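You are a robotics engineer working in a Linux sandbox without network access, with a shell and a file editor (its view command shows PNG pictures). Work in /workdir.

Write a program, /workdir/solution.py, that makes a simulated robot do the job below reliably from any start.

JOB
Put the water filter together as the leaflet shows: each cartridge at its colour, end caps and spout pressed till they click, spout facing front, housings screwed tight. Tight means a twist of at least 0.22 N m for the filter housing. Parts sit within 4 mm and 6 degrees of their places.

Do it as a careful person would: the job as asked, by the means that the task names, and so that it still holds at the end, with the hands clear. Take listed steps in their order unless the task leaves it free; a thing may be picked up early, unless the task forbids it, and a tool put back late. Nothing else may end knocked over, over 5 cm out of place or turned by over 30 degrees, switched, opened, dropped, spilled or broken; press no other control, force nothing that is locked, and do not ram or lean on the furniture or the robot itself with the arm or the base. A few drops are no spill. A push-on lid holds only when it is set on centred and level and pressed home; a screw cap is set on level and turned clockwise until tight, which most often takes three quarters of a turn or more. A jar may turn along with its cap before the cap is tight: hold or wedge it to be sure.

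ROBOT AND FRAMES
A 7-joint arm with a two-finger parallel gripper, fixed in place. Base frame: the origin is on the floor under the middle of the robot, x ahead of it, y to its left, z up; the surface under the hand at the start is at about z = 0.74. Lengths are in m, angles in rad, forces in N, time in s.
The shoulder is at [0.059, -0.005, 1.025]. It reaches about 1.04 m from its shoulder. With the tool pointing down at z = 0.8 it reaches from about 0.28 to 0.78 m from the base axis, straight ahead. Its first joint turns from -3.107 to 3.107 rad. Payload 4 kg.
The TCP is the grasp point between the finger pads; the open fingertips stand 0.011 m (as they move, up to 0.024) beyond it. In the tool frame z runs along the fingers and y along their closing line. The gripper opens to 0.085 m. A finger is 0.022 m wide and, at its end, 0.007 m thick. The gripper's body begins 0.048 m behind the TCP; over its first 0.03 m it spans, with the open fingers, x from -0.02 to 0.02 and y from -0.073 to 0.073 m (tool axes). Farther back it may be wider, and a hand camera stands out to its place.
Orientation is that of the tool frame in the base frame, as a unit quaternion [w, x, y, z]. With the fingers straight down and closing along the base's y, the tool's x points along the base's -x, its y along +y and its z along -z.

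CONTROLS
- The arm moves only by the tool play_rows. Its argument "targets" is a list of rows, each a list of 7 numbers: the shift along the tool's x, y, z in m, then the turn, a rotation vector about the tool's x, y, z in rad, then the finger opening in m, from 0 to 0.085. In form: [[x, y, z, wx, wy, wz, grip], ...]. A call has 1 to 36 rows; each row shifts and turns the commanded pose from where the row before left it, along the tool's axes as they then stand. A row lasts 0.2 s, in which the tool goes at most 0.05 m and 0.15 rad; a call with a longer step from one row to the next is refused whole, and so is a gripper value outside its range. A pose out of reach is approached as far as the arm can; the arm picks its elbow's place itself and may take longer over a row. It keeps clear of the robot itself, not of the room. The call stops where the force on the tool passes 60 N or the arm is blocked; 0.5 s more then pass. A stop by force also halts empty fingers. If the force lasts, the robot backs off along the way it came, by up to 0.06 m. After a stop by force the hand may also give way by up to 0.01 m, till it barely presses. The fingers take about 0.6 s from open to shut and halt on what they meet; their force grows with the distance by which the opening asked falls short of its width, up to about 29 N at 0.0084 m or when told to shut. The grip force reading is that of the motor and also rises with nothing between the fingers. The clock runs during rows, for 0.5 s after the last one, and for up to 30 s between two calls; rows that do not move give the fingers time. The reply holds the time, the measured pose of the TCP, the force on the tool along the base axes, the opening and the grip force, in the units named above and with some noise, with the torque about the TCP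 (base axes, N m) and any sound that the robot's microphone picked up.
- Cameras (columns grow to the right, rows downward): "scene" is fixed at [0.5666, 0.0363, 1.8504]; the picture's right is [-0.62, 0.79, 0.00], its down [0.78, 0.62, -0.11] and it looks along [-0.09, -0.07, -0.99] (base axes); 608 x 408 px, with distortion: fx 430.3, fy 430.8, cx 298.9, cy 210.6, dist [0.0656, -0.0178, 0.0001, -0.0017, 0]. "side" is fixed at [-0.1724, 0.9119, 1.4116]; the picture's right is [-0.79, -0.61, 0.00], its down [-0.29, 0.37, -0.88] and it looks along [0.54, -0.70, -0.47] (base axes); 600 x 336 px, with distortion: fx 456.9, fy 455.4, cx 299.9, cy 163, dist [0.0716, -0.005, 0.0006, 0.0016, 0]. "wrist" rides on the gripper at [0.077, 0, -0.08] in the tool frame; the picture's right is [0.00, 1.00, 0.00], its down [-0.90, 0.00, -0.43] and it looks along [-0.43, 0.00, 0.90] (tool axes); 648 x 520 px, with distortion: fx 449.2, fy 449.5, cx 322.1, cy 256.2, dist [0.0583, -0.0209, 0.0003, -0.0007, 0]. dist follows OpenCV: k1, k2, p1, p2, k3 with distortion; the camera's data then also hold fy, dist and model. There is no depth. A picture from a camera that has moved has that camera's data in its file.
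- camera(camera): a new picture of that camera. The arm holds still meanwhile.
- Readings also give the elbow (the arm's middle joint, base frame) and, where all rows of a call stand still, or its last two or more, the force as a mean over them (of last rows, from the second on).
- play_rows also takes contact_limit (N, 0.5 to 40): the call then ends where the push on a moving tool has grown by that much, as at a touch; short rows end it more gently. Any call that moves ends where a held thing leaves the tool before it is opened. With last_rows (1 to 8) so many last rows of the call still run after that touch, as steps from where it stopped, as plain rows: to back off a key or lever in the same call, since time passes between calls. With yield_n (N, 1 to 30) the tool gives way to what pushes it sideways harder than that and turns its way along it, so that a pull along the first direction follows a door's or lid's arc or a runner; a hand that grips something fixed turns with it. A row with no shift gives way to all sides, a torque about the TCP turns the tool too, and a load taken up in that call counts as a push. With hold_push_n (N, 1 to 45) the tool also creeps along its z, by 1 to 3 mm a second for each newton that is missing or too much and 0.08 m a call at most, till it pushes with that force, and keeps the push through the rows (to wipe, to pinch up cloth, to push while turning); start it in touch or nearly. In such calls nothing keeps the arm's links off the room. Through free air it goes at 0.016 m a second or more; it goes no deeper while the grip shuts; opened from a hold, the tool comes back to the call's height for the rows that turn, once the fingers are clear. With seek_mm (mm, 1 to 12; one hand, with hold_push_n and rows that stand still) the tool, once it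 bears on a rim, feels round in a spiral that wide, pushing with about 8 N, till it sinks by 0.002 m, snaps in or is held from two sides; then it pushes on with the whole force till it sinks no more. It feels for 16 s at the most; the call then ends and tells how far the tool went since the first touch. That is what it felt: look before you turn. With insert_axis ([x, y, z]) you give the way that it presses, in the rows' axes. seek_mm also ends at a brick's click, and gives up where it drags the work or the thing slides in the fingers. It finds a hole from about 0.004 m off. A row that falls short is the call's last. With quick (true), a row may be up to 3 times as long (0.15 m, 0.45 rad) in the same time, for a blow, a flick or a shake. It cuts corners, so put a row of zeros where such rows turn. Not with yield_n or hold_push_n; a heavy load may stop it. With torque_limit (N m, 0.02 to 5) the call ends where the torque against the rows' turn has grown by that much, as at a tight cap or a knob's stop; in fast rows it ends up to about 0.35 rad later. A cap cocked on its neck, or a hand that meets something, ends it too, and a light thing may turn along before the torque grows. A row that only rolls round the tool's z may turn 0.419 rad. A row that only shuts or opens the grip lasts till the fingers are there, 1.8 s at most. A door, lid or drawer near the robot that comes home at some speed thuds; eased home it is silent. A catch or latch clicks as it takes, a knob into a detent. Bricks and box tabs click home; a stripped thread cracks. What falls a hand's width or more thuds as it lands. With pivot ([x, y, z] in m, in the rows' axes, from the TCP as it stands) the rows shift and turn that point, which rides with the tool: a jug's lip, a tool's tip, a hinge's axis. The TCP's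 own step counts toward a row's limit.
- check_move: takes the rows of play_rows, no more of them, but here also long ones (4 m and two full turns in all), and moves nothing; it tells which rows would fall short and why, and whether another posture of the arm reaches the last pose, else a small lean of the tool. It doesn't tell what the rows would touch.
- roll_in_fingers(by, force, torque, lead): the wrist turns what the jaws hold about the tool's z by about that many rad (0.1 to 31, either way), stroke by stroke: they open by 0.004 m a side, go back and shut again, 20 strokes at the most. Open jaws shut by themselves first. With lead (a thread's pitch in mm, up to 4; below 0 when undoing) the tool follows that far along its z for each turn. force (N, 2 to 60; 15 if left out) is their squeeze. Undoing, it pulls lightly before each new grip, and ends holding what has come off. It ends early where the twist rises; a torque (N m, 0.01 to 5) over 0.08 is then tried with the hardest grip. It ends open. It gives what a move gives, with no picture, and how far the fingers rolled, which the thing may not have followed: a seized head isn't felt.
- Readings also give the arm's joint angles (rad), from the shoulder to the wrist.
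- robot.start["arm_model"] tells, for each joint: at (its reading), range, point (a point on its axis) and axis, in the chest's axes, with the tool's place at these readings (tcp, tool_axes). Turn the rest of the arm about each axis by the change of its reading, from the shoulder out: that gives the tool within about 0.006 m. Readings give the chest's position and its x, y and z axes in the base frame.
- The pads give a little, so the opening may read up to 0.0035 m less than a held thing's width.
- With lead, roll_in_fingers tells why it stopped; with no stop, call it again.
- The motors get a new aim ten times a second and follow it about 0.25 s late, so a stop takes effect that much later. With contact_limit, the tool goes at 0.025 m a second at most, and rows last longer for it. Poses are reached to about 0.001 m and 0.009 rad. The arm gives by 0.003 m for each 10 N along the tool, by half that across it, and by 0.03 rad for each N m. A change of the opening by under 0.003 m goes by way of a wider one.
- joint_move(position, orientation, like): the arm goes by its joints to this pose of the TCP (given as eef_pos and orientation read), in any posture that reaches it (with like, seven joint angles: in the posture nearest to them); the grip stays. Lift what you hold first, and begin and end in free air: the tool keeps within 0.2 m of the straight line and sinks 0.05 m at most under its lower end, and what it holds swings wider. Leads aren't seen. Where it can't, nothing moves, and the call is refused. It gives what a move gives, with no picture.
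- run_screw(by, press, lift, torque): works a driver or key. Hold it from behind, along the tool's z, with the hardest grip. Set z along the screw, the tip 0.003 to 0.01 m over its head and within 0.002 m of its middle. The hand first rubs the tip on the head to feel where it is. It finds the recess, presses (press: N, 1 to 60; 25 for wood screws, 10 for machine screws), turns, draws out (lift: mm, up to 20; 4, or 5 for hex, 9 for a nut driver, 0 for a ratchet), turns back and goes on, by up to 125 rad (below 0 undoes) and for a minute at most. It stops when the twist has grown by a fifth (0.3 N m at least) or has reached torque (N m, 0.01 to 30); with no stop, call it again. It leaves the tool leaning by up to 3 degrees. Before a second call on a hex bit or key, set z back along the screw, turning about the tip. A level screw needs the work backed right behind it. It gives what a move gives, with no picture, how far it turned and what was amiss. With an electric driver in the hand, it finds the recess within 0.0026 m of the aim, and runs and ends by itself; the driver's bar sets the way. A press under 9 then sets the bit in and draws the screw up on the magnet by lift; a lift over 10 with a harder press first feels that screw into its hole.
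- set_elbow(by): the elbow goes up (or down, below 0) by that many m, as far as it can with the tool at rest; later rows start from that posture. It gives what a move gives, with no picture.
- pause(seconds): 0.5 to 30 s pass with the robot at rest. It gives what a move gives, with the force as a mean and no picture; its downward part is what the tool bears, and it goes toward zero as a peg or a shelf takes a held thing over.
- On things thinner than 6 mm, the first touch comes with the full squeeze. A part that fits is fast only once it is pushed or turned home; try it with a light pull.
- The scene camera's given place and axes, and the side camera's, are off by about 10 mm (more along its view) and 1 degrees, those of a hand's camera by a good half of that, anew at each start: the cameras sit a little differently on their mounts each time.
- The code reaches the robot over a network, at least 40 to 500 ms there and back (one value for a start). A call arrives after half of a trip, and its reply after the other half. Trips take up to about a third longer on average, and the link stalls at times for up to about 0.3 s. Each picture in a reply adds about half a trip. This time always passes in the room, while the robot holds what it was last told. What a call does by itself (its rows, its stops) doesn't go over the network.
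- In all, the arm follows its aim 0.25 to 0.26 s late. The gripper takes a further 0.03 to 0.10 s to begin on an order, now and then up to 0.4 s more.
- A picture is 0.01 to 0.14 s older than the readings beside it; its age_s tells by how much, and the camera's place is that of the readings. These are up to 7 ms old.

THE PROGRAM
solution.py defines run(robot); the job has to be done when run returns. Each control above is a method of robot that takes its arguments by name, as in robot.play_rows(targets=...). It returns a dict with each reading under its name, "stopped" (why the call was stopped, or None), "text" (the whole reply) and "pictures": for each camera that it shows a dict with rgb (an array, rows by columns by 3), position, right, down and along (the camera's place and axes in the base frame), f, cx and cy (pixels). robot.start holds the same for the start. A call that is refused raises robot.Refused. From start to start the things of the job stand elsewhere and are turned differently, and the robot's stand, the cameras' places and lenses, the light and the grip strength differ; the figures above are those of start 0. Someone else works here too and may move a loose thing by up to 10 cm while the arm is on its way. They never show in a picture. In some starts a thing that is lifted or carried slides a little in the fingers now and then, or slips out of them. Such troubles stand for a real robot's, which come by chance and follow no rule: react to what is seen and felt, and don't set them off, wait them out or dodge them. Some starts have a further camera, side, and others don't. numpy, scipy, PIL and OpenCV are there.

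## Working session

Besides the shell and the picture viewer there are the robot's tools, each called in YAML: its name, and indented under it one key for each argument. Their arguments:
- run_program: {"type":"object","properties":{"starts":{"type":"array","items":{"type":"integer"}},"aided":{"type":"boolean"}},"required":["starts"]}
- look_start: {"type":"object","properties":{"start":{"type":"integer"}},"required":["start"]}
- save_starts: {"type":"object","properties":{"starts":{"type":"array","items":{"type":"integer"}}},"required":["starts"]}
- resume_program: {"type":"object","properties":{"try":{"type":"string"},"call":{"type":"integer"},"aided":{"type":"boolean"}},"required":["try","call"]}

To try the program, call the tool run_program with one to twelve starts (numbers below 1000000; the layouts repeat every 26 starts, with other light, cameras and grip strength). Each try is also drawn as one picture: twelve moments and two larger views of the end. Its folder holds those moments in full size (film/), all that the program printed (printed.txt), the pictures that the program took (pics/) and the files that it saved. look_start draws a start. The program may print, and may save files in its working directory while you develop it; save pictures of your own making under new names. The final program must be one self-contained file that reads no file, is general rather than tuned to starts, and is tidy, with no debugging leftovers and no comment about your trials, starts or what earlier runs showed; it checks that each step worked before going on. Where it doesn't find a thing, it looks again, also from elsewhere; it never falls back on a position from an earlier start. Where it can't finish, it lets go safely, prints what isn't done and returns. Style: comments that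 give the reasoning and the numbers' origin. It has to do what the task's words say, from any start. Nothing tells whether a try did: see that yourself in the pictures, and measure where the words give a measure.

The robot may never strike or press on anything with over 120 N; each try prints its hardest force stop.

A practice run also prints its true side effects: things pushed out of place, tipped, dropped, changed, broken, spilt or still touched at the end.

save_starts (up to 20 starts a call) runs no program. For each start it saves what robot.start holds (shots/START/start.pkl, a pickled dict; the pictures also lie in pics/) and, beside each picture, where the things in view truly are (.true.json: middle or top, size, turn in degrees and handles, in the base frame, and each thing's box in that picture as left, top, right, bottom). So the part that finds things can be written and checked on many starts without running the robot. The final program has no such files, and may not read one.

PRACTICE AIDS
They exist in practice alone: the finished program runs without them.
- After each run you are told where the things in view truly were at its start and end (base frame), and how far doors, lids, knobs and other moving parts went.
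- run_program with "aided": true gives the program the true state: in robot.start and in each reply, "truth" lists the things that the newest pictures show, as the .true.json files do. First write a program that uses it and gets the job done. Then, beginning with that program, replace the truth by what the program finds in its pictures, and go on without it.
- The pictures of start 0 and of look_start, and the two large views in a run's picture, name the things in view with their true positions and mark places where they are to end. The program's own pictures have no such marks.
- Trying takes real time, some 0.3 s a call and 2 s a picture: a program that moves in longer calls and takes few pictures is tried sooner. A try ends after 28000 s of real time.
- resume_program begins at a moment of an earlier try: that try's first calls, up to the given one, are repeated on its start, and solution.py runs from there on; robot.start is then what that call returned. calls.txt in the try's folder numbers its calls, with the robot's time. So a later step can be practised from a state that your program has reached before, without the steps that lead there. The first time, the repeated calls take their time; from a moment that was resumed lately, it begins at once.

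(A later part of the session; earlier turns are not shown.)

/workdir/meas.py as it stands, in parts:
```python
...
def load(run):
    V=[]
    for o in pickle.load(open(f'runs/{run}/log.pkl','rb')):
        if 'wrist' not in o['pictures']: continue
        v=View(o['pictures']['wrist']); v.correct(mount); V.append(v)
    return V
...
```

View /workdir/v/a.png

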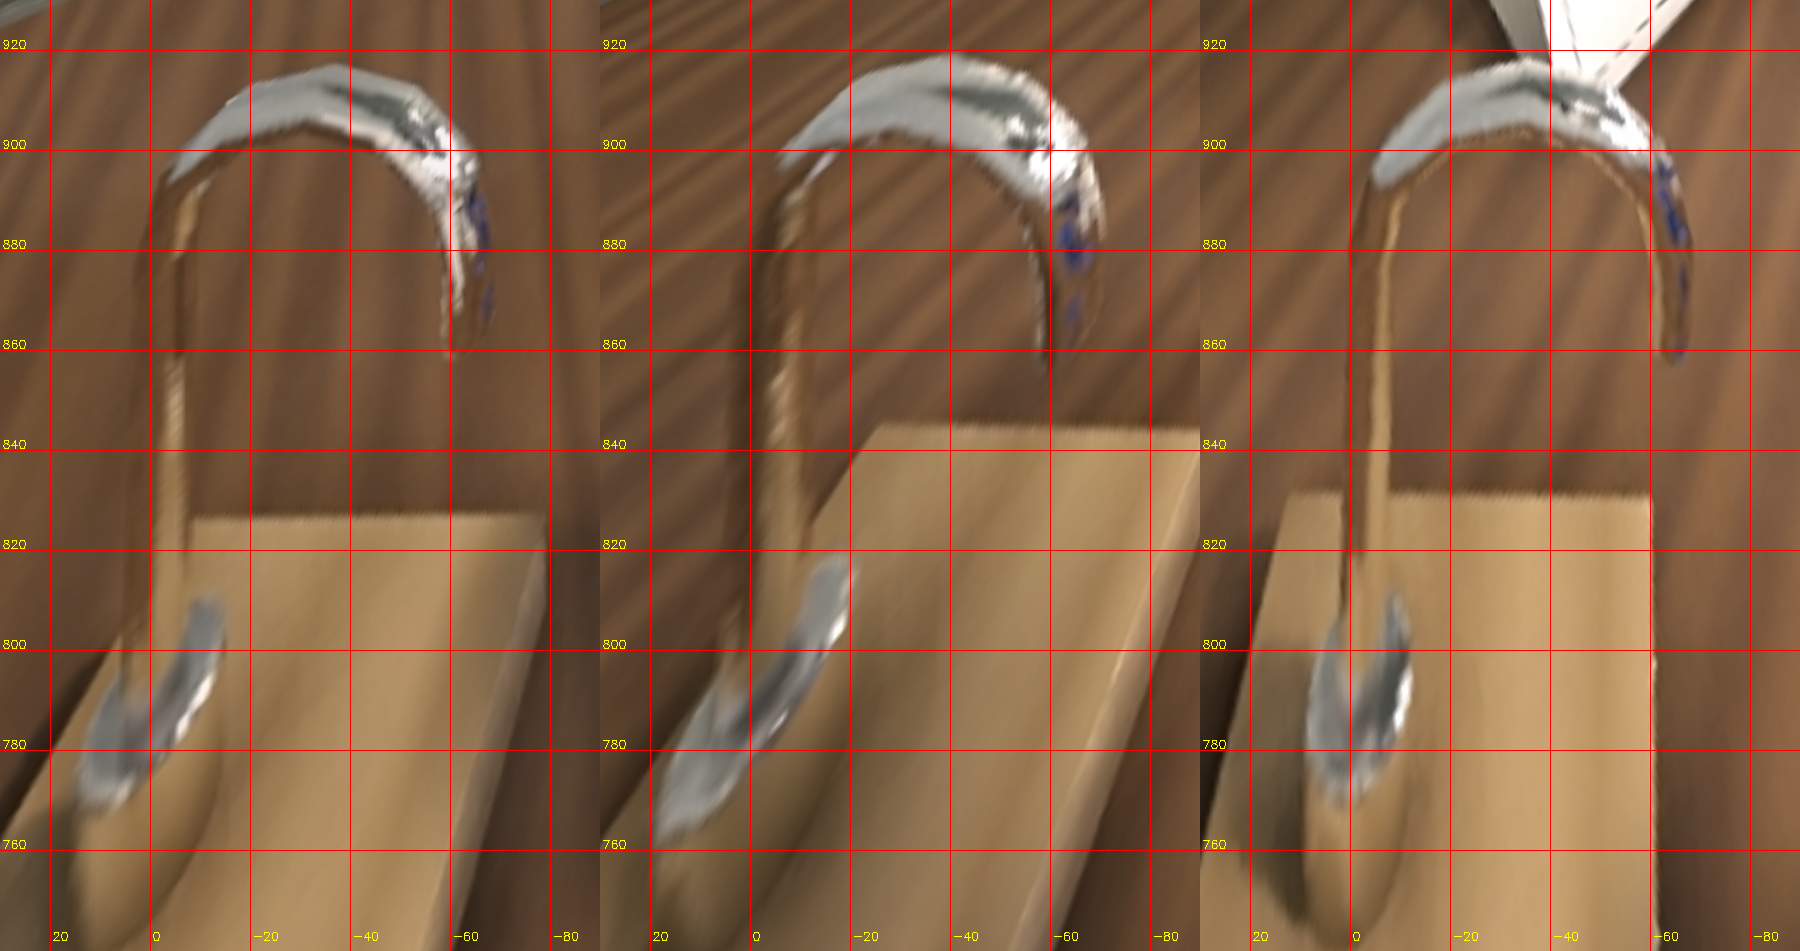

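```bash
cd /workdir
cat > src/a_geo.py <<'E'
"""Put the three-stage water filter together in the leaflet's order.

Gaskets round the necks, cartridges into the sockets at their colours, end caps on the
cartridges, housings screwed over them, and last the spout, facing the labelled side.

The fits leave about a millimetre of play, so all finding is done with the hand camera:
its mount is first calibrated on the filter base, and then the known outline of each part
is fitted to the pictures, before it is gripped, in the fingers, and once it is in place.
Lengths are in m, angles in rad, forces in N; a pose is a 4 x 4 matrix.
"""
from dataclasses import dataclass
from functools import lru_cache

import cv2
import numpy as np
from scipy import ndimage
from scipy.optimize import least_squares
from scipy.spatial.transform import Rotation

DEG = np.pi / 180
UP = np.array([0.0, 0.0, 1.0])


class Trouble(Exception):
    """A step did not work out; the text says what was seen or felt."""


# ---------------------------------------------------------------- geometry

def rot(vector):
    return Rotation.from_rotvec(vector).as_matrix()


def rotvec(matrix):
    return Rotation.from_matrix(matrix).as_rotvec()


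def rot_z(angle):
    c, s = np.cos(angle), np.sin(angle)
    return np.array([[c, -s, 0], [s, c, 0], [0, 0, 1.0]])


def pose(place=(0, 0, 0), axes=None):
    result = np.eye(4)
    result[:3, 3] = place
    if axes is not None:
        result[:3, :3] = axes
    return result


def inverse(frame):
    return pose(-frame[:3, :3].T @ frame[:3, 3], frame[:3, :3].T)


def carry(frame, points):
    """Points given in a frame, in the coordinates that the frame is given in."""
    return np.asarray(points) @ frame[:3, :3].T + frame[:3, 3]


def raised(frame, height):
    return pose(UP * height) @ frame


def heading(vector):
    return np.arctan2(vector[1], vector[0])


def lean(frame):
    """Angle between a frame's z and the vertical."""
    return np.arccos(np.clip(frame[2, 2], -1, 1))


def apart(a, b):
    """Level distance between two poses."""
    return np.linalg.norm(a[:2, 3] - b[:2, 3])


def unit(v):
    return v / np.maximum(np.linalg.norm(v, axis=-1, keepdims=True), 1e-12)


def wrap(angle):
    return (angle + np.pi) % (2 * np.pi) - np.pi


def ramp(x, zero, one):
    return np.clip((x - zero) / (one - zero), 0, 1)


def rings(profile, count=48):
    """Points of a turned shape, from its (radius, height) corners."""
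    turn = np.arange(count) * 2 * np.pi / count
    return np.vstack([np.c_[r * np.cos(turn), r * np.sin(turn), np.full(count, z)] for r, z in profile])


def lattice(xs, ys, zs):
    return np.stack(np.meshgrid(xs, ys, zs, indexing="ij"), -1).reshape(-1, 3).astype(float)


def border(x0, x1, y0, y1, z, count):
    """Points along the four sides of a level rectangle."""
    return np.vstack([lattice(np.linspace(x0, x1, count), [y0, y1], [z]),
                      lattice([x0, x1], np.linspace(y0, y1, count)[1:-1], [z])])

E
cat > src/b_parts.py <<'E'

# ---------------------------------------------------------------- the parts and the hand
# Sizes are the parts' own, measured on close pictures from several sides.

TABLE = 0.74                    # nominal; the calibration on the base measures it anew

# The base's frame lies on its top face at the middle socket: x towards the spout's port,
# and the labelled front towards -y.
PLATE_X, PLATE_Y, PLATE_THICK = (-0.138, 0.182), (-0.06, 0.06), 0.028
SOCKET_X = {"white": -0.088, "black": 0.0, "green": 0.088}
NECK_RADIUS, NECK_HEIGHT = 0.0235, 0.018
PORT_X, PORT_RADIUS = 0.156, 0.012
LABEL_Y, LABEL_HALF = -0.0445, (0.0274, 0.0084)
DRAIN_RADIUS = 0.006            # the dark hole in each socket's floor

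# The spout's frame lies under its collar, with the bow towards +x.
PEG_LENGTH, COLLAR_RADIUS, COLLAR_HEIGHT = 0.018, 0.010, 0.0265
TUBE_RADIUS, BOW_RADIUS, BOW_LEVEL = 0.004, 0.030, 0.119
BLOCK_X, BLOCK_Y, BLOCK_HEIGHT = (-0.03, 0.06), (-0.035, 0.035), 0.0235     # about its hole

REST_HALF, REST_BOARD, REST_HEIGHT, REST_PITCH = (0.125, 0.035), 0.006, 0.016, 0.085
CARTRIDGE_BODY, NIPPLE_RADIUS = 0.085, 0.007

# The leaflet is an A3 sheet that leans back from its lower edge, towards +x, over a foot.
SHEET_HALF, SHEET_BACK, SHEET_HEIGHT, SHEET_FOOT = 0.21, 0.134, 0.265, 0.193


@dataclass(frozen=True, eq=False)
class Kind:
    """A sort of part. Its frame lies at the middle of its foot, z along its axis."""
    name: str
    colour: str
    radius: float
    height: float
    bands: tuple                # convex coloured pieces, as (radius, height) corners
    grip_width: float
    grip_level: float           # the height on the axis that is gripped ...
    grip_inset: float           # ... by the spot this far behind the fingertips
    tip_floor: float            # the fingertips stay above this height on the part


def cartridge(colour):
    body = ((0.016, 0), (0.018, 0.002), (0.018, 0.0838), (0.0168, CARTRIDGE_BODY))
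    return Kind(colour + " cartridge", colour, 0.018, 0.093, (body,), 0.036, 0.067, 0.017, 0.002)


GASKET = Kind("gasket", "red", 0.029, 0.005,
              (((0.0282, -0.0004), (0.0289, 0.0003), (0.0289, 0.0047), (0.0282, 0.0054)),),
              0.058, -0.003, 0.0, -0.003)
CARTRIDGES = {colour: cartridge(colour) for colour in SOCKET_X}
CAP = Kind("end cap", "yellow", 0.014, 0.014, (((0.014, 0), (0.014, 0.012), (0.012, 0.014)),),
           0.028, 0.005, 0.003, 0.002)
HOUSING = Kind("housing", "blue", 0.028, 0.110,
               (((0.0272, 0.087), (0.0272, 0.107), (0.0245, 0.110)), ((0.0277, 0), (0.0277, 0.013))),
               0.0545, 0.098, 0.012, 0.002)
SPOUT = Kind("spout", "grey", COLLAR_RADIUS, BOW_LEVEL + BOW_RADIUS + TUBE_RADIUS, (),
             2 * TUBE_RADIUS, 0.130, 0.019, 0.002)


def bow(turns):
    """Points on the middle line of the spout's bow; the turn runs from the stem (0) to the nozzle (pi)."""
    turns = np.asarray(turns)
    return np.c_[BOW_RADIUS * (1 - np.cos(turns)), 0 * turns, BOW_LEVEL + BOW_RADIUS * np.sin(turns)]


@lru_cache(maxsize=None)
def skin(kind):
    """A few points on a part's surface, for working out clearances."""
    if kind is SPOUT:
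        return np.vstack([rings([(COLLAR_RADIUS, z) for z in (0, COLLAR_HEIGHT)], 6),
                          lattice([0], [0], np.linspace(-PEG_LENGTH, BOW_LEVEL, 10)),
                          bow(np.linspace(0, np.pi, 7)), [[2 * BOW_RADIUS, 0, BOW_LEVEL - 0.02]]])
    return rings([(kind.radius, z) for z in np.linspace(0, kind.height, 2 + int(kind.height / 0.03))], 12)


# The hand camera's nominal seat in the tool frame; its axes are right, down and along.
CAMERA = pose([0.077, 0, -0.08], np.array([[0, 1, 0], [-0.90273, 0, -0.43020], [-0.43020, 0, 0.90273]]).T)
OPEN, PAD_HALF = 0.085, 0.011


def fingertip(opening):
    """How far the fingertips stand beyond the TCP: they swing on links (touched off on the table)."""
    return np.interp(opening, [0, 0.028, 0.04, 0.056, 0.07, OPEN], [0.0239, 0.0236, 0.0224, 0.0198, 0.0162, 0.0108])


def finger_pieces(opening):
    """The fingers as convex pieces in the tool frame: (half width in x, corners in y and z)."""
    y, tip = opening / 2, fingertip(opening)
    one = [(PAD_HALF, [(y, tip), (y + 0.0075, tip), (y + 0.0075, tip - 0.04), (y, tip - 0.04)]),
           (PAD_HALF, [(y + 0.0075, tip - 0.007), (y + 0.013, tip - 0.012), (y + 0.014, tip - 0.04), (y + 0.0075, tip - 0.04)]),
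           (0.02, [(y, tip - 0.042), (y + 0.014, tip - 0.04), (y + 0.031, tip - 0.05), (0.074, -0.08), (0.06, -0.11), (0, -0.11)])]
    return [(half, np.array(corners) * [side, 1]) for side in (1, -1) for half, corners in one]


@lru_cache(maxsize=64)
def hand_skin(opening):
    """Points on the hand, its camera and the wrist, in the tool frame."""
    points = []
    for half, corners in finger_pieces(opening):
        for a, b in zip(corners, np.roll(corners, -1, 0)):
            for y, z in np.linspace(a, b, 1 + int(np.linalg.norm(b - a) / 0.015), endpoint=False):
                points += [(x, y, z) for x in (-half, 0, half)]
    wrist = rings([(0.047, z) for z in np.linspace(-0.33, -0.085, 8)], 10)
    camera = lattice([0.04, 0.06, 0.08, 0.102], [-0.026, 0, 0.026], [-0.115, -0.068])
    wrist_camera = lattice([0.06, 0.095], [-0.05, -0.017, 0.017, 0.05], [-0.19, -0.14])
    return np.vstack([points, wrist, camera, wrist_camera])

E
cat > src/c_see.py <<'E'

# ---------------------------------------------------------------- pictures

def sample(image, pixels):
    pixels = np.asarray(pixels, np.float32)
    return cv2.remap(image, pixels[..., 0], pixels[..., 1], cv2.INTER_LINEAR, borderMode=cv2.BORDER_REPLICATE)


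def wood_colour(rgb):
    """The table's colour in a picture, and the share of the picture that it takes."""
    pixels = rgb[::4, ::4].reshape(-1, 3)
    log = np.log(pixels + 4)
    warm = (log[:, 0] - log[:, 2] > 0.28) & (log[:, 0] - log[:, 1] < 0.55) & (log[:, 1] - log[:, 2] < 0.7)
    return (np.median(pixels[warm], 0) if warm.any() else np.median(pixels, 0)), warm.mean()


class View:
    """One picture of the hand camera, with its geometry and its colours."""

    WOOD = np.array([1.31, 1.0, 0.75], np.float32)      # the table's colour where white is white

    def __init__(self, picture, opening, mount, wood=None):
        self.rgb = np.asarray(picture["rgb"], np.float32)
        self.size = np.array(self.rgb.shape[1::-1])
        self.focal = np.array([picture["f"], picture.get("fy", picture["f"])])
        self.centre = np.array([picture["cx"], picture["cy"]])
        self.dist = np.asarray(picture.get("dist", np.zeros(5)), float)
        axes = Rotation.from_matrix(np.array([picture["right"], picture["down"], picture["along"]]).T).as_matrix()
        self.given = pose(picture["position"], axes)
        # The given place follows the hand itself, more truly than the joint readings do.
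        self.tool = self.given @ inverse(CAMERA)
        self.opening = opening
        self.set_mount(mount)
        # The table is the reference for the light: its hue from a wide view, its brightness from this one.
        own, share = wood_colour(self.rgb)
        self.wood = own if wood is None else wood * (own[1] / wood[1] if share > 0.15 else 1)
        self.maps = {}

    def set_mount(self, mount):
        self.camera = self.given @ pose(mount[:3], rot(mount[3:]))
        self.place = self.camera[:3, 3]

    def project(self, points):
        q = (np.asarray(points) - self.place) @ self.camera[:3, :3]
        depth = np.maximum(q[..., 2], 1e-3)
        # Far outside the picture the lens formula would fold points back in.
        x, y = np.clip(q[..., 0] / depth, -1.3, 1.3), np.clip(q[..., 1] / depth, -1.3, 1.3)
        k1, k2, p1, p2, k3 = self.dist
        r2 = x * x + y * y
        gain = 1 + r2 * (k1 + r2 * (k2 + r2 * k3))
        u = x * gain + 2 * p1 * x * y + p2 * (r2 + 2 * x * x)
        v = y * gain + p1 * (r2 + 2 * y * y) + 2 * p2 * x * y
        return np.stack([u, v], -1) * self.focal + self.centre

    def pixels_per_metre(self, point):
        return self.focal[0] / np.linalg.norm(point - self.place)

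    def colour(self, name):
        """How much each pixel is of the named colour, from 0 to 1."""
        if not self.maps:
            light = cv2.GaussianBlur(self.rgb, (0, 0), 0.7) * (self.WOOD / self.wood).astype(np.float32)
            log = np.log(light + 0.04)
            # Log ratios to green don't change in shade. They are: wood (0.26, -0.27), white and black
            # about (0, 0), red (0.9, -0.3), yellow (0.24, -1.45), green (-0.6, -0.43), blue (-0.5, 0.5).
            r, b, bright = log[..., 0] - log[..., 1], log[..., 2] - log[..., 1], light[..., 1]
            grey = ramp(b - r, -0.42, -0.24) * ramp(r, -0.32, -0.16)
            woody = ramp(np.hypot(r - 0.26, b + 0.32), 0.3, 0.16)
            self.maps = {
                "red": ramp(r, 0.42, 0.68) * ramp(b, -0.9, -0.7),
                "yellow": ramp(b, -0.6, -1.0) * ramp(r, 0.7, 0.55),
                "green": ramp(r, -0.1, -0.4) * ramp(b, -0.08, -0.22),
                "blue": ramp(b - r, 0.3, 0.7) * ramp(b, 0.08, 0.22),
                "grey": grey,
                "white": grey * ramp(bright, 0.6, 0.9),
                "black": grey * ramp(bright, 0.95, 0.7),
                "wood": woody,
                "pale": woody * ramp(bright, 1.05, 1.35) * ramp(b + r, 0.0, -0.1),     # the block and the rest
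                "dark": np.clip(1 - light[..., 0] / 2, 0, 1),                          # print on the white base
            }
        return self.maps[name]

    def clear(self, blockers=()):
        """1 where neither the fingers nor the given convex bodies cover the picture, else 0."""
        mask = np.ones(self.rgb.shape[:2], np.uint8)
        fingers = [carry(self.tool, np.vstack([np.c_[np.full(len(c), x), c] for x in (-half, half)]))
                   for half, c in finger_pieces(self.opening)]
        for body in [*fingers, *blockers]:
            # Only what lies before the lens can be drawn.
            body = body[(body - self.place) @ self.camera[:3, 2] > 0.005]
            if len(body) > 2:
                cv2.fillConvexPoly(mask, cv2.convexHull(np.round(self.project(body)).astype(np.int32)), 0)
        return cv2.erode(mask, np.ones((7, 7), np.uint8), borderValue=0).astype(np.float32)


# ---------------------------------------------------------------- fitting outlines

def silhouette(view, frame, body):
    """Points of a convex body that lie on its outline in a view, and the outline's outward normals."""
    pixels = view.project(carry(frame, body))
    a = cv2.convexHull(pixels.astype(np.float32), returnPoints=False)[:, 0]
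    b = np.roll(a, -1)
    side = pixels[b] - pixels[a]
    length = np.maximum(np.linalg.norm(side, axis=1), 1e-9)
    ends = np.r_[0, np.cumsum(length)]
    marks = np.arange(0, ends[-1], max(1.5, ends[-1] / 150))
    k = np.searchsorted(ends, marks, "right") - 1
    share = ((marks - ends[k]) / length[k])[:, None]
    normals = unit(np.c_[side[k, 1], -side[k, 0]])
    normals *= np.sign(((pixels[a[k]] - pixels[a].mean(0)) * normals).sum(1))[:, None]
    return body[a[k]] * (1 - share) + body[b[k]] * share, normals


def find_edges(view, colour, pixels, normals, reach):
    """Along each normal, the spot where the colour ends, and whether there is one within reach."""
    steps = np.arange(-reach - 4, reach + 4.01, 0.5)
    lines = pixels[:, None] + steps[None, :, None] * normals[:, None]
    drop = -2 * ndimage.gaussian_filter1d(sample(view.colour(colour), lines), 2, order=1, axis=1)
    best = (drop * (abs(steps) <= reach) * (1 - 0.4 * (steps / reach) ** 2)).argmax(1)
    # The colour maps are not linear in the light, so the exact spot is the raw picture's steepest change.
    change = (ndimage.gaussian_filter1d(sample(view.rgb, lines), 1.2, order=1, axis=1) ** 2).sum(2)
    offset = steps[best]
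    for _ in range(3):
        weight = change * np.exp(-0.5 * ((steps - offset[:, None]) / 1.2) ** 2) + 1e-12
        offset = (weight * steps).sum(1) / weight.sum(1)
    return pixels + offset[:, None] * normals, drop[np.arange(len(best)), best] > (0.05 if colour == "dark" else 0.1)


@dataclass
class Fit:
    pose: np.ndarray
    quality: float              # the share of the visible outline that lies on an edge
    seen: float                 # the share of the outline that is visible
    mount: np.ndarray = None


def fit_outlines(views, pieces, start, spread, reach=0.005, axes=np.eye(3), blockers=(), mount=None):
    """Move a part until its outlines lie on the pictures' edges.

    pieces are (colour, convex body) in the part's frame. spread holds the expected error of the
    start in three shifts and three turns about the given axes; 0 keeps one fixed. With mount, the
    camera's seat is fitted as well.
    """
    spread = np.r_[spread, [0.006] * 3 + [0.012] * 3 if mount is not None else [0] * 6]
    free = spread > 0

    def unpack(x):
        step = np.zeros(12)
        step[free] = x * spread[free]
        if mount is not None:
            for view in views:
                view.set_mount(mount + step[6:])
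        return pose(start[:3, 3] + axes @ step[:3], rot(axes @ step[3:6]) @ start[:3, :3]), step[6:]

    def misfit(x):
        frame = unpack(x)[0]
        return np.concatenate([((v.project(carry(frame, p)) - e) * n).sum(1) for v, p, e, n in found] + [0.5 * x])

    x, frame = np.zeros(free.sum()), start
    masks = [view.clear(blockers) for view in views]
    widest = max(3.0, reach * max(view.pixels_per_metre(start[:3, 3]) for view in views))
    for pixels_reach in [*np.geomspace(widest, 2.5, 2 + int(np.log2(widest / 2.5) * 1.5)), 2.5]:
        found, visible, total = [], 0, 0
        for view, mask in zip(views, masks):
            for colour, body in pieces:
                points, normals = silhouette(view, frame, body)
                pixels = view.project(carry(frame, points))
                shown = sample(mask, pixels[None])[0] > 0.5 if len(pixels) else np.zeros(0, bool)
                visible, total = visible + shown.sum(), total + len(shown)
                if shown.any():
                    edges, good = find_edges(view, colour, pixels[shown], normals[shown], pixels_reach)
                    found.append((view, points[shown][good], edges[good], normals[shown][good]))
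        if sum(len(f[1]) for f in found) < 12:
            return Fit(start, 0.0, visible / max(total, 1), mount)
        if free.any():
            x = least_squares(misfit, x, loss="cauchy", f_scale=max(0.4, pixels_reach / 4), max_nfev=20).x
        frame = unpack(x)[0]
    on_edge = (abs(misfit(x)[:sum(len(f[1]) for f in found)]) < 1.2).sum()
    return Fit(frame, on_edge / visible, visible / total, None if mount is None else mount + unpack(x)[1])


@lru_cache(maxsize=None)
def part_pieces(kind):
    return [(kind.colour, rings(band)) for band in kind.bands]


@lru_cache(maxsize=None)
def base_pieces(drains):
    """The base's outline, its two dark labels and, while the sockets are empty, their drain holes."""
    x, y = np.array(PLATE_X), np.array(PLATE_Y)
    plate = np.vstack([lattice(x + [cx, -cx], y + [cy, -cy], [-cz, cz - PLATE_THICK])
                       for cx, cy, cz in PLATE_ROUND * (1 - unit(lattice([0, 1, 2], [0, 1, 2], [0, 1, 2])[1:]))])
    pieces = [("grey", plate)]
    for colour in ("black", "green"):
        pieces.append(("dark", lattice(SOCKET_X[colour] + np.array([-1, 1]) * LABEL_HALF[0],
                                       LABEL_Y + np.array([-1, 1]) * LABEL_HALF[1], [0])))
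    if drains:
        pieces += [("dark", rings([(DRAIN_RADIUS, 0.0003)], 24) + [at, 0, 0]) for at in SOCKET_X.values()]
    return pieces


# ---------------------------------------------------------------- searching the table

def search(views, probes, level, yaws=(0.0,), around=None, blockers=(), count=1, gap=0.03):
    """The best places for a pattern that stands at the given height, as (score, pose).

    probes are (colour, weight, points): the colour should show at those points of the pattern, or,
    with a weight below 0, should not. Each probe scores its weight times a mean from -0.5 to 0.5.
    """
    cell = 0.004 if around is None else 0.003
    (x0, x1), (y0, y1) = ((0.1, 1.2), (-0.85, 0.85)) if around is None else [(c - 0.22, c + 0.22) for c in around[:2]]
    xs, ys = np.arange(x0, x1, cell), np.arange(y0, y1, cell)
    margin = int(max(np.linalg.norm(points[:, :2], axis=1).max() for _, _, points in probes) / cell) + 2
    masks = [view.clear(blockers) for view in views]
    layers = {}
    for z in {z for _, _, points in probes for z in points[:, 2]}:
        grid = lattice(xs, ys, [level + z]).reshape(len(xs), len(ys), 3)
        pixels = [view.project(grid) for view in views]
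        shown = [sample(mask, p) for mask, p in zip(masks, pixels)]
        for colour in {colour for colour, _, points in probes if z in points[:, 2]}:
            layer = sum(s * (sample(view.colour(colour), p) - 0.5) for view, p, s in zip(views, pixels, shown))
            layers[colour, z] = np.pad(layer / np.maximum(sum(shown), 1), margin)
    best, best_yaw = np.full((len(xs), len(ys)), -np.inf, np.float32), np.zeros((len(xs), len(ys)))
    for yaw in yaws:
        score = np.zeros_like(best)
        for colour, weight, points in probes:
            part = np.zeros_like(best)
            for (i, j), z in zip(np.round((points @ rot_z(yaw).T)[:, :2] / cell).astype(int) + margin, points[:, 2]):
                part += layers[colour, z][i:i + len(xs), j:j + len(ys)]
            score += part * (weight / len(points))
        best_yaw[score > best] = yaw
        best = np.maximum(best, score)
    results = []
    for _ in range(count):
        i, j = np.unravel_index(best.argmax(), best.shape)
        results.append((float(best[i, j]), pose([xs[i], ys[j], level], rot_z(best_yaw[i, j]))))
        best[np.hypot(xs[:, None] - xs[i], ys[None] - ys[j]) < gap] = -np.inf
    return results


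@lru_cache(maxsize=None)
def part_probes(kind):
    """A standing round part: its colour inside its outline, and not just outside."""
    r, top = kind.radius, kind.bands[0][-1][1]
    if kind is GASKET:
        return [("red", 1, rings([(0.0265, 0.004)], 16)), ("red", -1, rings([(0.017, 0.004), (0.037, 0.004)], 8))]
    if kind is HOUSING:
        return [("blue", 1.5, rings([(0.026, 0.107), (0.0265, 0.095), (0.027, 0.007)], 12)),
                ("blue", -0.5, rings([(r + 0.01, 0.107), (r + 0.01, 0.0)], 8))]
    return [(kind.colour, 1, rings([(0.75 * r, top * share) for share in (0.05, 0.5, 0.95)], 8)),
            (kind.colour, -1, rings([(r + 0.008, 0.0), (r + 0.008, top)], 10))]


def base_probes():
    (x0, x1), (y0, y1) = PLATE_X, PLATE_Y
    return [("white", 1, border(x0 + 0.006, x1 - 0.006, y0 + 0.004, y1 - 0.004, 0, 8)),
            ("white", -1, border(x0 - 0.012, x1 + 0.012, y0 - 0.012, y1 + 0.012, 0, 8)),
            ("green", 0.3, lattice(SOCKET_X["green"] + np.array([-0.018, 0, 0.018]), [LABEL_Y], [0])),
            ("black", 0.3, lattice([-0.018, 0, 0.018], [LABEL_Y], [0]))]


def leaflet_probes():
    slope = SHEET_BACK / SHEET_HEIGHT

    def sheet(ys, heights):
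        return np.array([(z * slope, y, z) for y in ys for z in heights])

    across, sides = np.linspace(-0.2, 0.2, 7), np.array([-1, 1])
    return [("white", 0.5, sheet(across, [0.008, 0.12, 0.25])),
            ("wood", 0.5, lattice([-0.012], across, [0.0])),
            ("white", 0.5, sheet(sides * (SHEET_HALF - 0.008), [0.008, 0.06, 0.12])),
            ("white", -0.5, sheet(sides * (SHEET_HALF + 0.012), [0.008, 0.06, 0.12]))]


def block_probes():
    (x0, x1), (y0, y1) = BLOCK_X, BLOCK_Y
    return [("pale", 1, border(x0 + 0.005, x1 - 0.005, y0 + 0.005, y1 - 0.005, BLOCK_HEIGHT, 5)),
            ("pale", -1, border(x0 - 0.008, x1 + 0.008, y0 - 0.008, y1 + 0.008, BLOCK_HEIGHT, 5))]


def spout_probes():
    """Chrome shows grey only where it faces up: along the bow's back and on the collar's shoulder."""
    back = np.round(bow(np.array([45, 65, 90, 115, 135]) * DEG) + [0.003, 0, 0.002], 3)
    return [("grey", 1, back), ("grey", -1, np.vstack([back + [0, 0.011, 0], back - [0, 0.011, 0]])),
            ("grey", 0.6, rings([(0.0075, COLLAR_HEIGHT)], 8)), ("grey", -0.3, rings([(0.017, COLLAR_HEIGHT)], 8))]

E
sed -i 's/^SOCKET_X = /PLATE_ROUND = 0.004              # the radius of its edges\nSOCKET_X = /' src/b_parts.py
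cat > build.sh <<'E'
#!/bin/bash
# build.sh [dev file]: lib.py = program; solution.py = program + optional dev tail
cd /workdir; cat src/[a-y]_*.py > lib.py; cp lib.py solution.py; [ -n "$1" ] && cat "$@" >> solution.py; python3 -c "import solution"
E
chmod +x build.sh; ./build.sh
cat > t3.py <<'E'
from lib import *
import lib,pickle,time
np.set_printoptions(precision=2,suppress=True,linewidth=200)
L=pickle.load(open('runs/005_start1/log.pkl','rb'))
X=[View(o['pictures']['wrist'],.085,np.zeros(6)) for o in L]
S=X[27:30]
t=time.time(); r=search(S,base_probes(),.768,np.arange(0,360,3)*DEG,count=3,gap=.1); print(time.time()-t,[(round(s,2),p[:3,3],heading(p[:,0])/DEG) for s,p in r])
b=r[0][1]
f=fit_outlines([S[0]],base_pieces(True),b,[.01,.01,.01,0,0,.05],.008); print(f.quality,f.pose[:3,3]*1000,heading(f.pose[:,0])/DEG)
t=time.time();f=fit_outlines(X[2:27:2],base_pieces(True),f.pose,[.01,.01,.01,0,0,.05],.012,mount=np.zeros(6)); print(time.time()-t,f.quality,f.pose[:3,3]*1000,heading(f.pose[:,0])/DEG,f.mount*1000)
mount=f.mount; base=f.pose
for v in X: v.set_mount(mount)
for R in (.002,.003,.004,.005,.006):
    lib.PLATE_ROUND=R; base_pieces.cache_clear()
    g=fit_outlines(X[2:27:2],base_pieces(True)[:1],base,[.01,.01,.01,0,0,.05],.002); print(R,g.quality,(g.pose-base)[:3,3]*1000)
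for name,pr,lev,yaws in (('leaflet',leaflet_probes(),.74,np.arange(-60,61,3)*DEG),('block',block_probes(),.74,np.arange(0,360,5)*DEG),('spout',spout_probes(),.7635,np.arange(0,360,5)*DEG)):
    t=time.time(); r=search(S,pr,lev,yaws,count=3,gap=.1); print(name,round(time.time()-t,1),[(round(s,2),p[:2,3]*1000,round(heading(p[:,0])/DEG)) for s,p in r])
for k in (GASKET,CAP,HOUSING,*CARTRIDGES.values()):
    t=time.time(); r=search(S,part_probes(k),.756 if k is GASKET else .74,count=5)
    print(k.name)
    for s,p in r:
        f=fit_outlines(S,part_pieces(k),p,[.01,.01,0,0,0,0],.006); print('   ',round(s,2),f.pose[:2,3]*1000,round(f.quality,2),round(f.seen,2))
    print(time.time()-t)
E
python3 t3.py
```

```text
0.5970020294189453 [(1.24, array([0.58, 0.06, 0.77]), np.float64(-96.0)), (0.34, array([ 0.87, -0.15,  0.77]), np.float64(14.999999999999998)), (0.32, array([ 0.48, -0.75,  0.77]), np.float64(-93.00000000000003))]
0.995049504950495 [573.6   60.71 763.8 ] -95.79714157071058
3.0437395572662354 0.9276785714285715 [577.3   70.05 767.74] -95.15850713184822 [ -7.13  -2.06  -3.65   4.11  -5.64 -10.67]
0.002 0.8202880400751409 [ 0.    0.05 -1.72]
0.003 0.858036272670419 [ 0.01  0.06 -0.98]
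0.004 0.9199499687304565 [ 0.    0.07 -0.25]
0.005 0.94375 [-0.01  0.08  0.53]
0.006 0.9755944931163955 [0.01 0.09 1.27]
leaflet 0.3 [(0.8, array([720., -34.]), 12), (0.52, array([532., 166.]), -9), (0.52, array([512.,  18.]), -3)]
block 0.2 [(0.85, array([ 728., -342.]), 145), (0.83, array([436., 498.]), -70), (0.5, array([472., 394.]), 110)]
spout 0.3 [(1.27, array([ 732., -342.]), 150), (1.08, array([540., -34.]), 85), (0.87, array([ 604., -318.]), -170)]
gasket
    0.97 [439.26 494.89] 0.98 0.37
    0.88 [465.95 413.89] 0.97 0.33
    0.88 [492.54 333.18] 0.81 0.56
    0.29 [481.59 464.84] 0.12 0.37
    0.27 [453.93 448.15] 0.13 0.34
0.2186434268951416
end cap
    0.98 [588.73 406.66] 0.74 0.33
    0.92 [710.99 416.96] 0.87 0.36
    0.88 [600.94 307.37] 0.83 0.63
    0.24 [304. 422.] 0.0 0.04
    0.22 [ 276. -462.] 0.0 0.05
0.2613532543182373
housing
    0.38 [ 447.36 -177.87] 0.63 0.42
    0.27 [ 588.36 -299.41] 0.55 0.53
    0.19 [ 560.96 -169.69] 0.59 0.65
    0.11 [284. 418.] 0.0 0.02
    0.09 [ 252. -454.] 0.0 0.02
0.2935492992401123
white cartridge
    0.81 [678.43 361.3 ] 0.93 0.41
    0.44 [ 597.94 -303.94] 0.31 0.45
    0.41 [ 436.08 -175.63] 0.39 0.48
    0.38 [ 578.69 -303.62] 0.34 0.44
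    0.37 [688.92 157.96] 0.15 0.61
0.3524622917175293
black cartridge
    0.6 [657.52 512.77] 1.0 0.24
    0.37 [527.14  67.28] 0.09 0.32
    0.33 [568.52 -17.43] 0.14 0.56
    0.3 [ 579.33 -303.56] 0.25 0.45
    0.28 [641.42 494.69] 0.18 0.31
0.40494537353515625
green cartridge
    0.72 [716.52 287.36] 0.99 0.7
    0.35 [535.3   -4.91] 0.16 0.56
    0.29 [514.39 -25.97] 0.23 0.45
    0.24 [693.97 295.58] 0.11 0.63
    0.22 [308. 422.] 0.0 0.11
0.3486802577972412
```

```bash
cd /workdir && ls && cat build.sh && wc -l src/*.py && cat src/a_geo.py src/b_parts.py
```

```text
build.sh
cal1.py
cal_cam.pkl
cal_eef.pkl
col1.py
col2.py
ex_lib.py
lib.py
meas.py
mont.py
pics
rng.py
runs
shots
solution.py
src
start0
t1.py
t2.py
t3.py
tr.py
v
#!/bin/bash
# build.sh [dev file]: lib.py = program; solution.py = program + optional dev tail
cd /workdir; cat src/[a-y]_*.py > lib.py; cp lib.py solution.py; [ -n "$1" ] && cat "$@" >> solution.py; python3 -c "import solution"
  104 src/a_geo.py
  108 src/b_parts.py
  285 src/c_see.py
  497 total
"""Put the three-stage water filter together in the leaflet's order.

Gaskets round the necks, cartridges into the sockets at their colours, end caps on the
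cartridges, housings screwed over them, and last the spout, facing the labelled side.

The fits leave about a millimetre of play, so all finding is done with the hand camera:
its mount is first calibrated on the filter base, and then the known outline of each part
is fitted to the pictures, before it is gripped, in the fingers, and once it is in place.
Lengths are in m, angles in rad, forces in N; a pose is a 4 x 4 matrix.
"""
from dataclasses import dataclass
from functools import lru_cache

import cv2
import numpy as np
from scipy import ndimage
from scipy.optimize import least_squares
from scipy.spatial.transform import Rotation

DEG = np.pi / 180
UP = np.array([0.0, 0.0, 1.0])


class Trouble(Exception):
    """A step did not work out; the text says what was seen or felt."""


# ---------------------------------------------------------------- geometry

def rot(vector):
    return Rotation.from_rotvec(vector).as_matrix()


def rotvec(matrix):
    return Rotation.from_matrix(matrix).as_rotvec()


def rot_z(angle):
    c, s = np.cos(angle), np.sin(angle)
    return np.array([[c, -s, 0], [s, c, 0], [0, 0, 1.0]])


def pose(place=(0, 0, 0), axes=None):
    result = np.eye(4)
    result[:3, 3] = place
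    if axes is not None:
        result[:3, :3] = axes
    return result


def inverse(frame):
    return pose(-frame[:3, :3].T @ frame[:3, 3], frame[:3, :3].T)


def carry(frame, points):
    """Points given in a frame, in the coordinates that the frame is given in."""
    return np.asarray(points) @ frame[:3, :3].T + frame[:3, 3]


def raised(frame, height):
    return pose(UP * height) @ frame


def heading(vector):
    return np.arctan2(vector[1], vector[0])


def lean(frame):
    """Angle between a frame's z and the vertical."""
    return np.arccos(np.clip(frame[2, 2], -1, 1))


def apart(a, b):
    """Level distance between two poses."""
    return np.linalg.norm(a[:2, 3] - b[:2, 3])


def unit(v):
    return v / np.maximum(np.linalg.norm(v, axis=-1, keepdims=True), 1e-12)


def wrap(angle):
    return (angle + np.pi) % (2 * np.pi) - np.pi


def ramp(x, zero, one):
    return np.clip((x - zero) / (one - zero), 0, 1)


def rings(profile, count=48):
    """Points of a turned shape, from its (radius, height) corners."""
    turn = np.arange(count) * 2 * np.pi / count
    return np.vstack([np.c_[r * np.cos(turn), r * np.sin(turn), np.full(count, z)] for r, z in profile])


def lattice(xs, ys, zs):
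    return np.stack(np.meshgrid(xs, ys, zs, indexing="ij"), -1).reshape(-1, 3).astype(float)


def border(x0, x1, y0, y1, z, count):
    """Points along the four sides of a level rectangle."""
    return np.vstack([lattice(np.linspace(x0, x1, count), [y0, y1], [z]),
                      lattice([x0, x1], np.linspace(y0, y1, count)[1:-1], [z])])


# ---------------------------------------------------------------- the parts and the hand
# Sizes are the parts' own, measured on close pictures from several sides.

TABLE = 0.74                    # nominal; the calibration on the base measures it anew

# The base's frame lies on its top face at the middle socket: x towards the spout's port,
# and the labelled front towards -y.
PLATE_X, PLATE_Y, PLATE_THICK = (-0.138, 0.182), (-0.06, 0.06), 0.028
PLATE_ROUND = 0.004              # the radius of its edges
SOCKET_X = {"white": -0.088, "black": 0.0, "green": 0.088}
NECK_RADIUS, NECK_HEIGHT = 0.0235, 0.018
PORT_X, PORT_RADIUS = 0.156, 0.012
LABEL_Y, LABEL_HALF = -0.0445, (0.0274, 0.0084)
DRAIN_RADIUS = 0.006            # the dark hole in each socket's floor

# The spout's frame lies under its collar, with the bow towards +x.
PEG_LENGTH, COLLAR_RADIUS, COLLAR_HEIGHT = 0.018, 0.010, 0.0265
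TUBE_RADIUS, BOW_RADIUS, BOW_LEVEL = 0.004, 0.030, 0.119
BLOCK_X, BLOCK_Y, BLOCK_HEIGHT = (-0.03, 0.06), (-0.035, 0.035), 0.0235     # about its hole

REST_HALF, REST_BOARD, REST_HEIGHT, REST_PITCH = (0.125, 0.035), 0.006, 0.016, 0.085
CARTRIDGE_BODY, NIPPLE_RADIUS = 0.085, 0.007

# The leaflet is an A3 sheet that leans back from its lower edge, towards +x, over a foot.
SHEET_HALF, SHEET_BACK, SHEET_HEIGHT, SHEET_FOOT = 0.21, 0.134, 0.265, 0.193


@dataclass(frozen=True, eq=False)
class Kind:
    """A sort of part. Its frame lies at the middle of its foot, z along its axis."""
    name: str
    colour: str
    radius: float
    height: float
    bands: tuple                # convex coloured pieces, as (radius, height) corners
    grip_width: float
    grip_level: float           # the height on the axis that is gripped ...
    grip_inset: float           # ... by the spot this far behind the fingertips
    tip_floor: float            # the fingertips stay above this height on the part


def cartridge(colour):
    body = ((0.016, 0), (0.018, 0.002), (0.018, 0.0838), (0.0168, CARTRIDGE_BODY))
    return Kind(colour + " cartridge", colour, 0.018, 0.093, (body,), 0.036, 0.067, 0.017, 0.002)


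GASKET = Kind("gasket", "red", 0.029, 0.005,
              (((0.0282, -0.0004), (0.0289, 0.0003), (0.0289, 0.0047), (0.0282, 0.0054)),),
              0.058, -0.003, 0.0, -0.003)
CARTRIDGES = {colour: cartridge(colour) for colour in SOCKET_X}
CAP = Kind("end cap", "yellow", 0.014, 0.014, (((0.014, 0), (0.014, 0.012), (0.012, 0.014)),),
           0.028, 0.005, 0.003, 0.002)
HOUSING = Kind("housing", "blue", 0.028, 0.110,
               (((0.0272, 0.087), (0.0272, 0.107), (0.0245, 0.110)), ((0.0277, 0), (0.0277, 0.013))),
               0.0545, 0.098, 0.012, 0.002)
SPOUT = Kind("spout", "grey", COLLAR_RADIUS, BOW_LEVEL + BOW_RADIUS + TUBE_RADIUS, (),
             2 * TUBE_RADIUS, 0.130, 0.019, 0.002)


def bow(turns):
    """Points on the middle line of the spout's bow; the turn runs from the stem (0) to the nozzle (pi)."""
    turns = np.asarray(turns)
    return np.c_[BOW_RADIUS * (1 - np.cos(turns)), 0 * turns, BOW_LEVEL + BOW_RADIUS * np.sin(turns)]


@lru_cache(maxsize=None)
def skin(kind):
    """A few points on a part's surface, for working out clearances."""
    if kind is SPOUT:
        return np.vstack([rings([(COLLAR_RADIUS, z) for z in (0, COLLAR_HEIGHT)], 6),
                          lattice([0], [0], np.linspace(-PEG_LENGTH, BOW_LEVEL, 10)),
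                          bow(np.linspace(0, np.pi, 7)), [[2 * BOW_RADIUS, 0, BOW_LEVEL - 0.02]]])
    return rings([(kind.radius, z) for z in np.linspace(0, kind.height, 2 + int(kind.height / 0.03))], 12)


# The hand camera's nominal seat in the tool frame; its axes are right, down and along.
CAMERA = pose([0.077, 0, -0.08], np.array([[0, 1, 0], [-0.90273, 0, -0.43020], [-0.43020, 0, 0.90273]]).T)
OPEN, PAD_HALF = 0.085, 0.011


def fingertip(opening):
    """How far the fingertips stand beyond the TCP: they swing on links (touched off on the table)."""
    return np.interp(opening, [0, 0.028, 0.04, 0.056, 0.07, OPEN], [0.0239, 0.0236, 0.0224, 0.0198, 0.0162, 0.0108])


def finger_pieces(opening):
    """The fingers as convex pieces in the tool frame: (half width in x, corners in y and z)."""
    y, tip = opening / 2, fingertip(opening)
    one = [(PAD_HALF, [(y, tip), (y + 0.0075, tip), (y + 0.0075, tip - 0.04), (y, tip - 0.04)]),
           (PAD_HALF, [(y + 0.0075, tip - 0.007), (y + 0.013, tip - 0.012), (y + 0.014, tip - 0.04), (y + 0.0075, tip - 0.04)]),
           (0.02, [(y, tip - 0.042), (y + 0.014, tip - 0.04), (y + 0.031, tip - 0.05), (0.074, -0.08), (0.06, -0.11), (0, -0.11)])]
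    return [(half, np.array(corners) * [side, 1]) for side in (1, -1) for half, corners in one]


@lru_cache(maxsize=64)
def hand_skin(opening):
    """Points on the hand, its camera and the wrist, in the tool frame."""
    points = []
    for half, corners in finger_pieces(opening):
        for a, b in zip(corners, np.roll(corners, -1, 0)):
            for y, z in np.linspace(a, b, 1 + int(np.linalg.norm(b - a) / 0.015), endpoint=False):
                points += [(x, y, z) for x in (-half, 0, half)]
    wrist = rings([(0.047, z) for z in np.linspace(-0.33, -0.085, 8)], 10)
    camera = lattice([0.04, 0.06, 0.08, 0.102], [-0.026, 0, 0.026], [-0.115, -0.068])
    wrist_camera = lattice([0.06, 0.095], [-0.05, -0.017, 0.017, 0.05], [-0.19, -0.14])
    return np.vstack([points, wrist, camera, wrist_camera])
```

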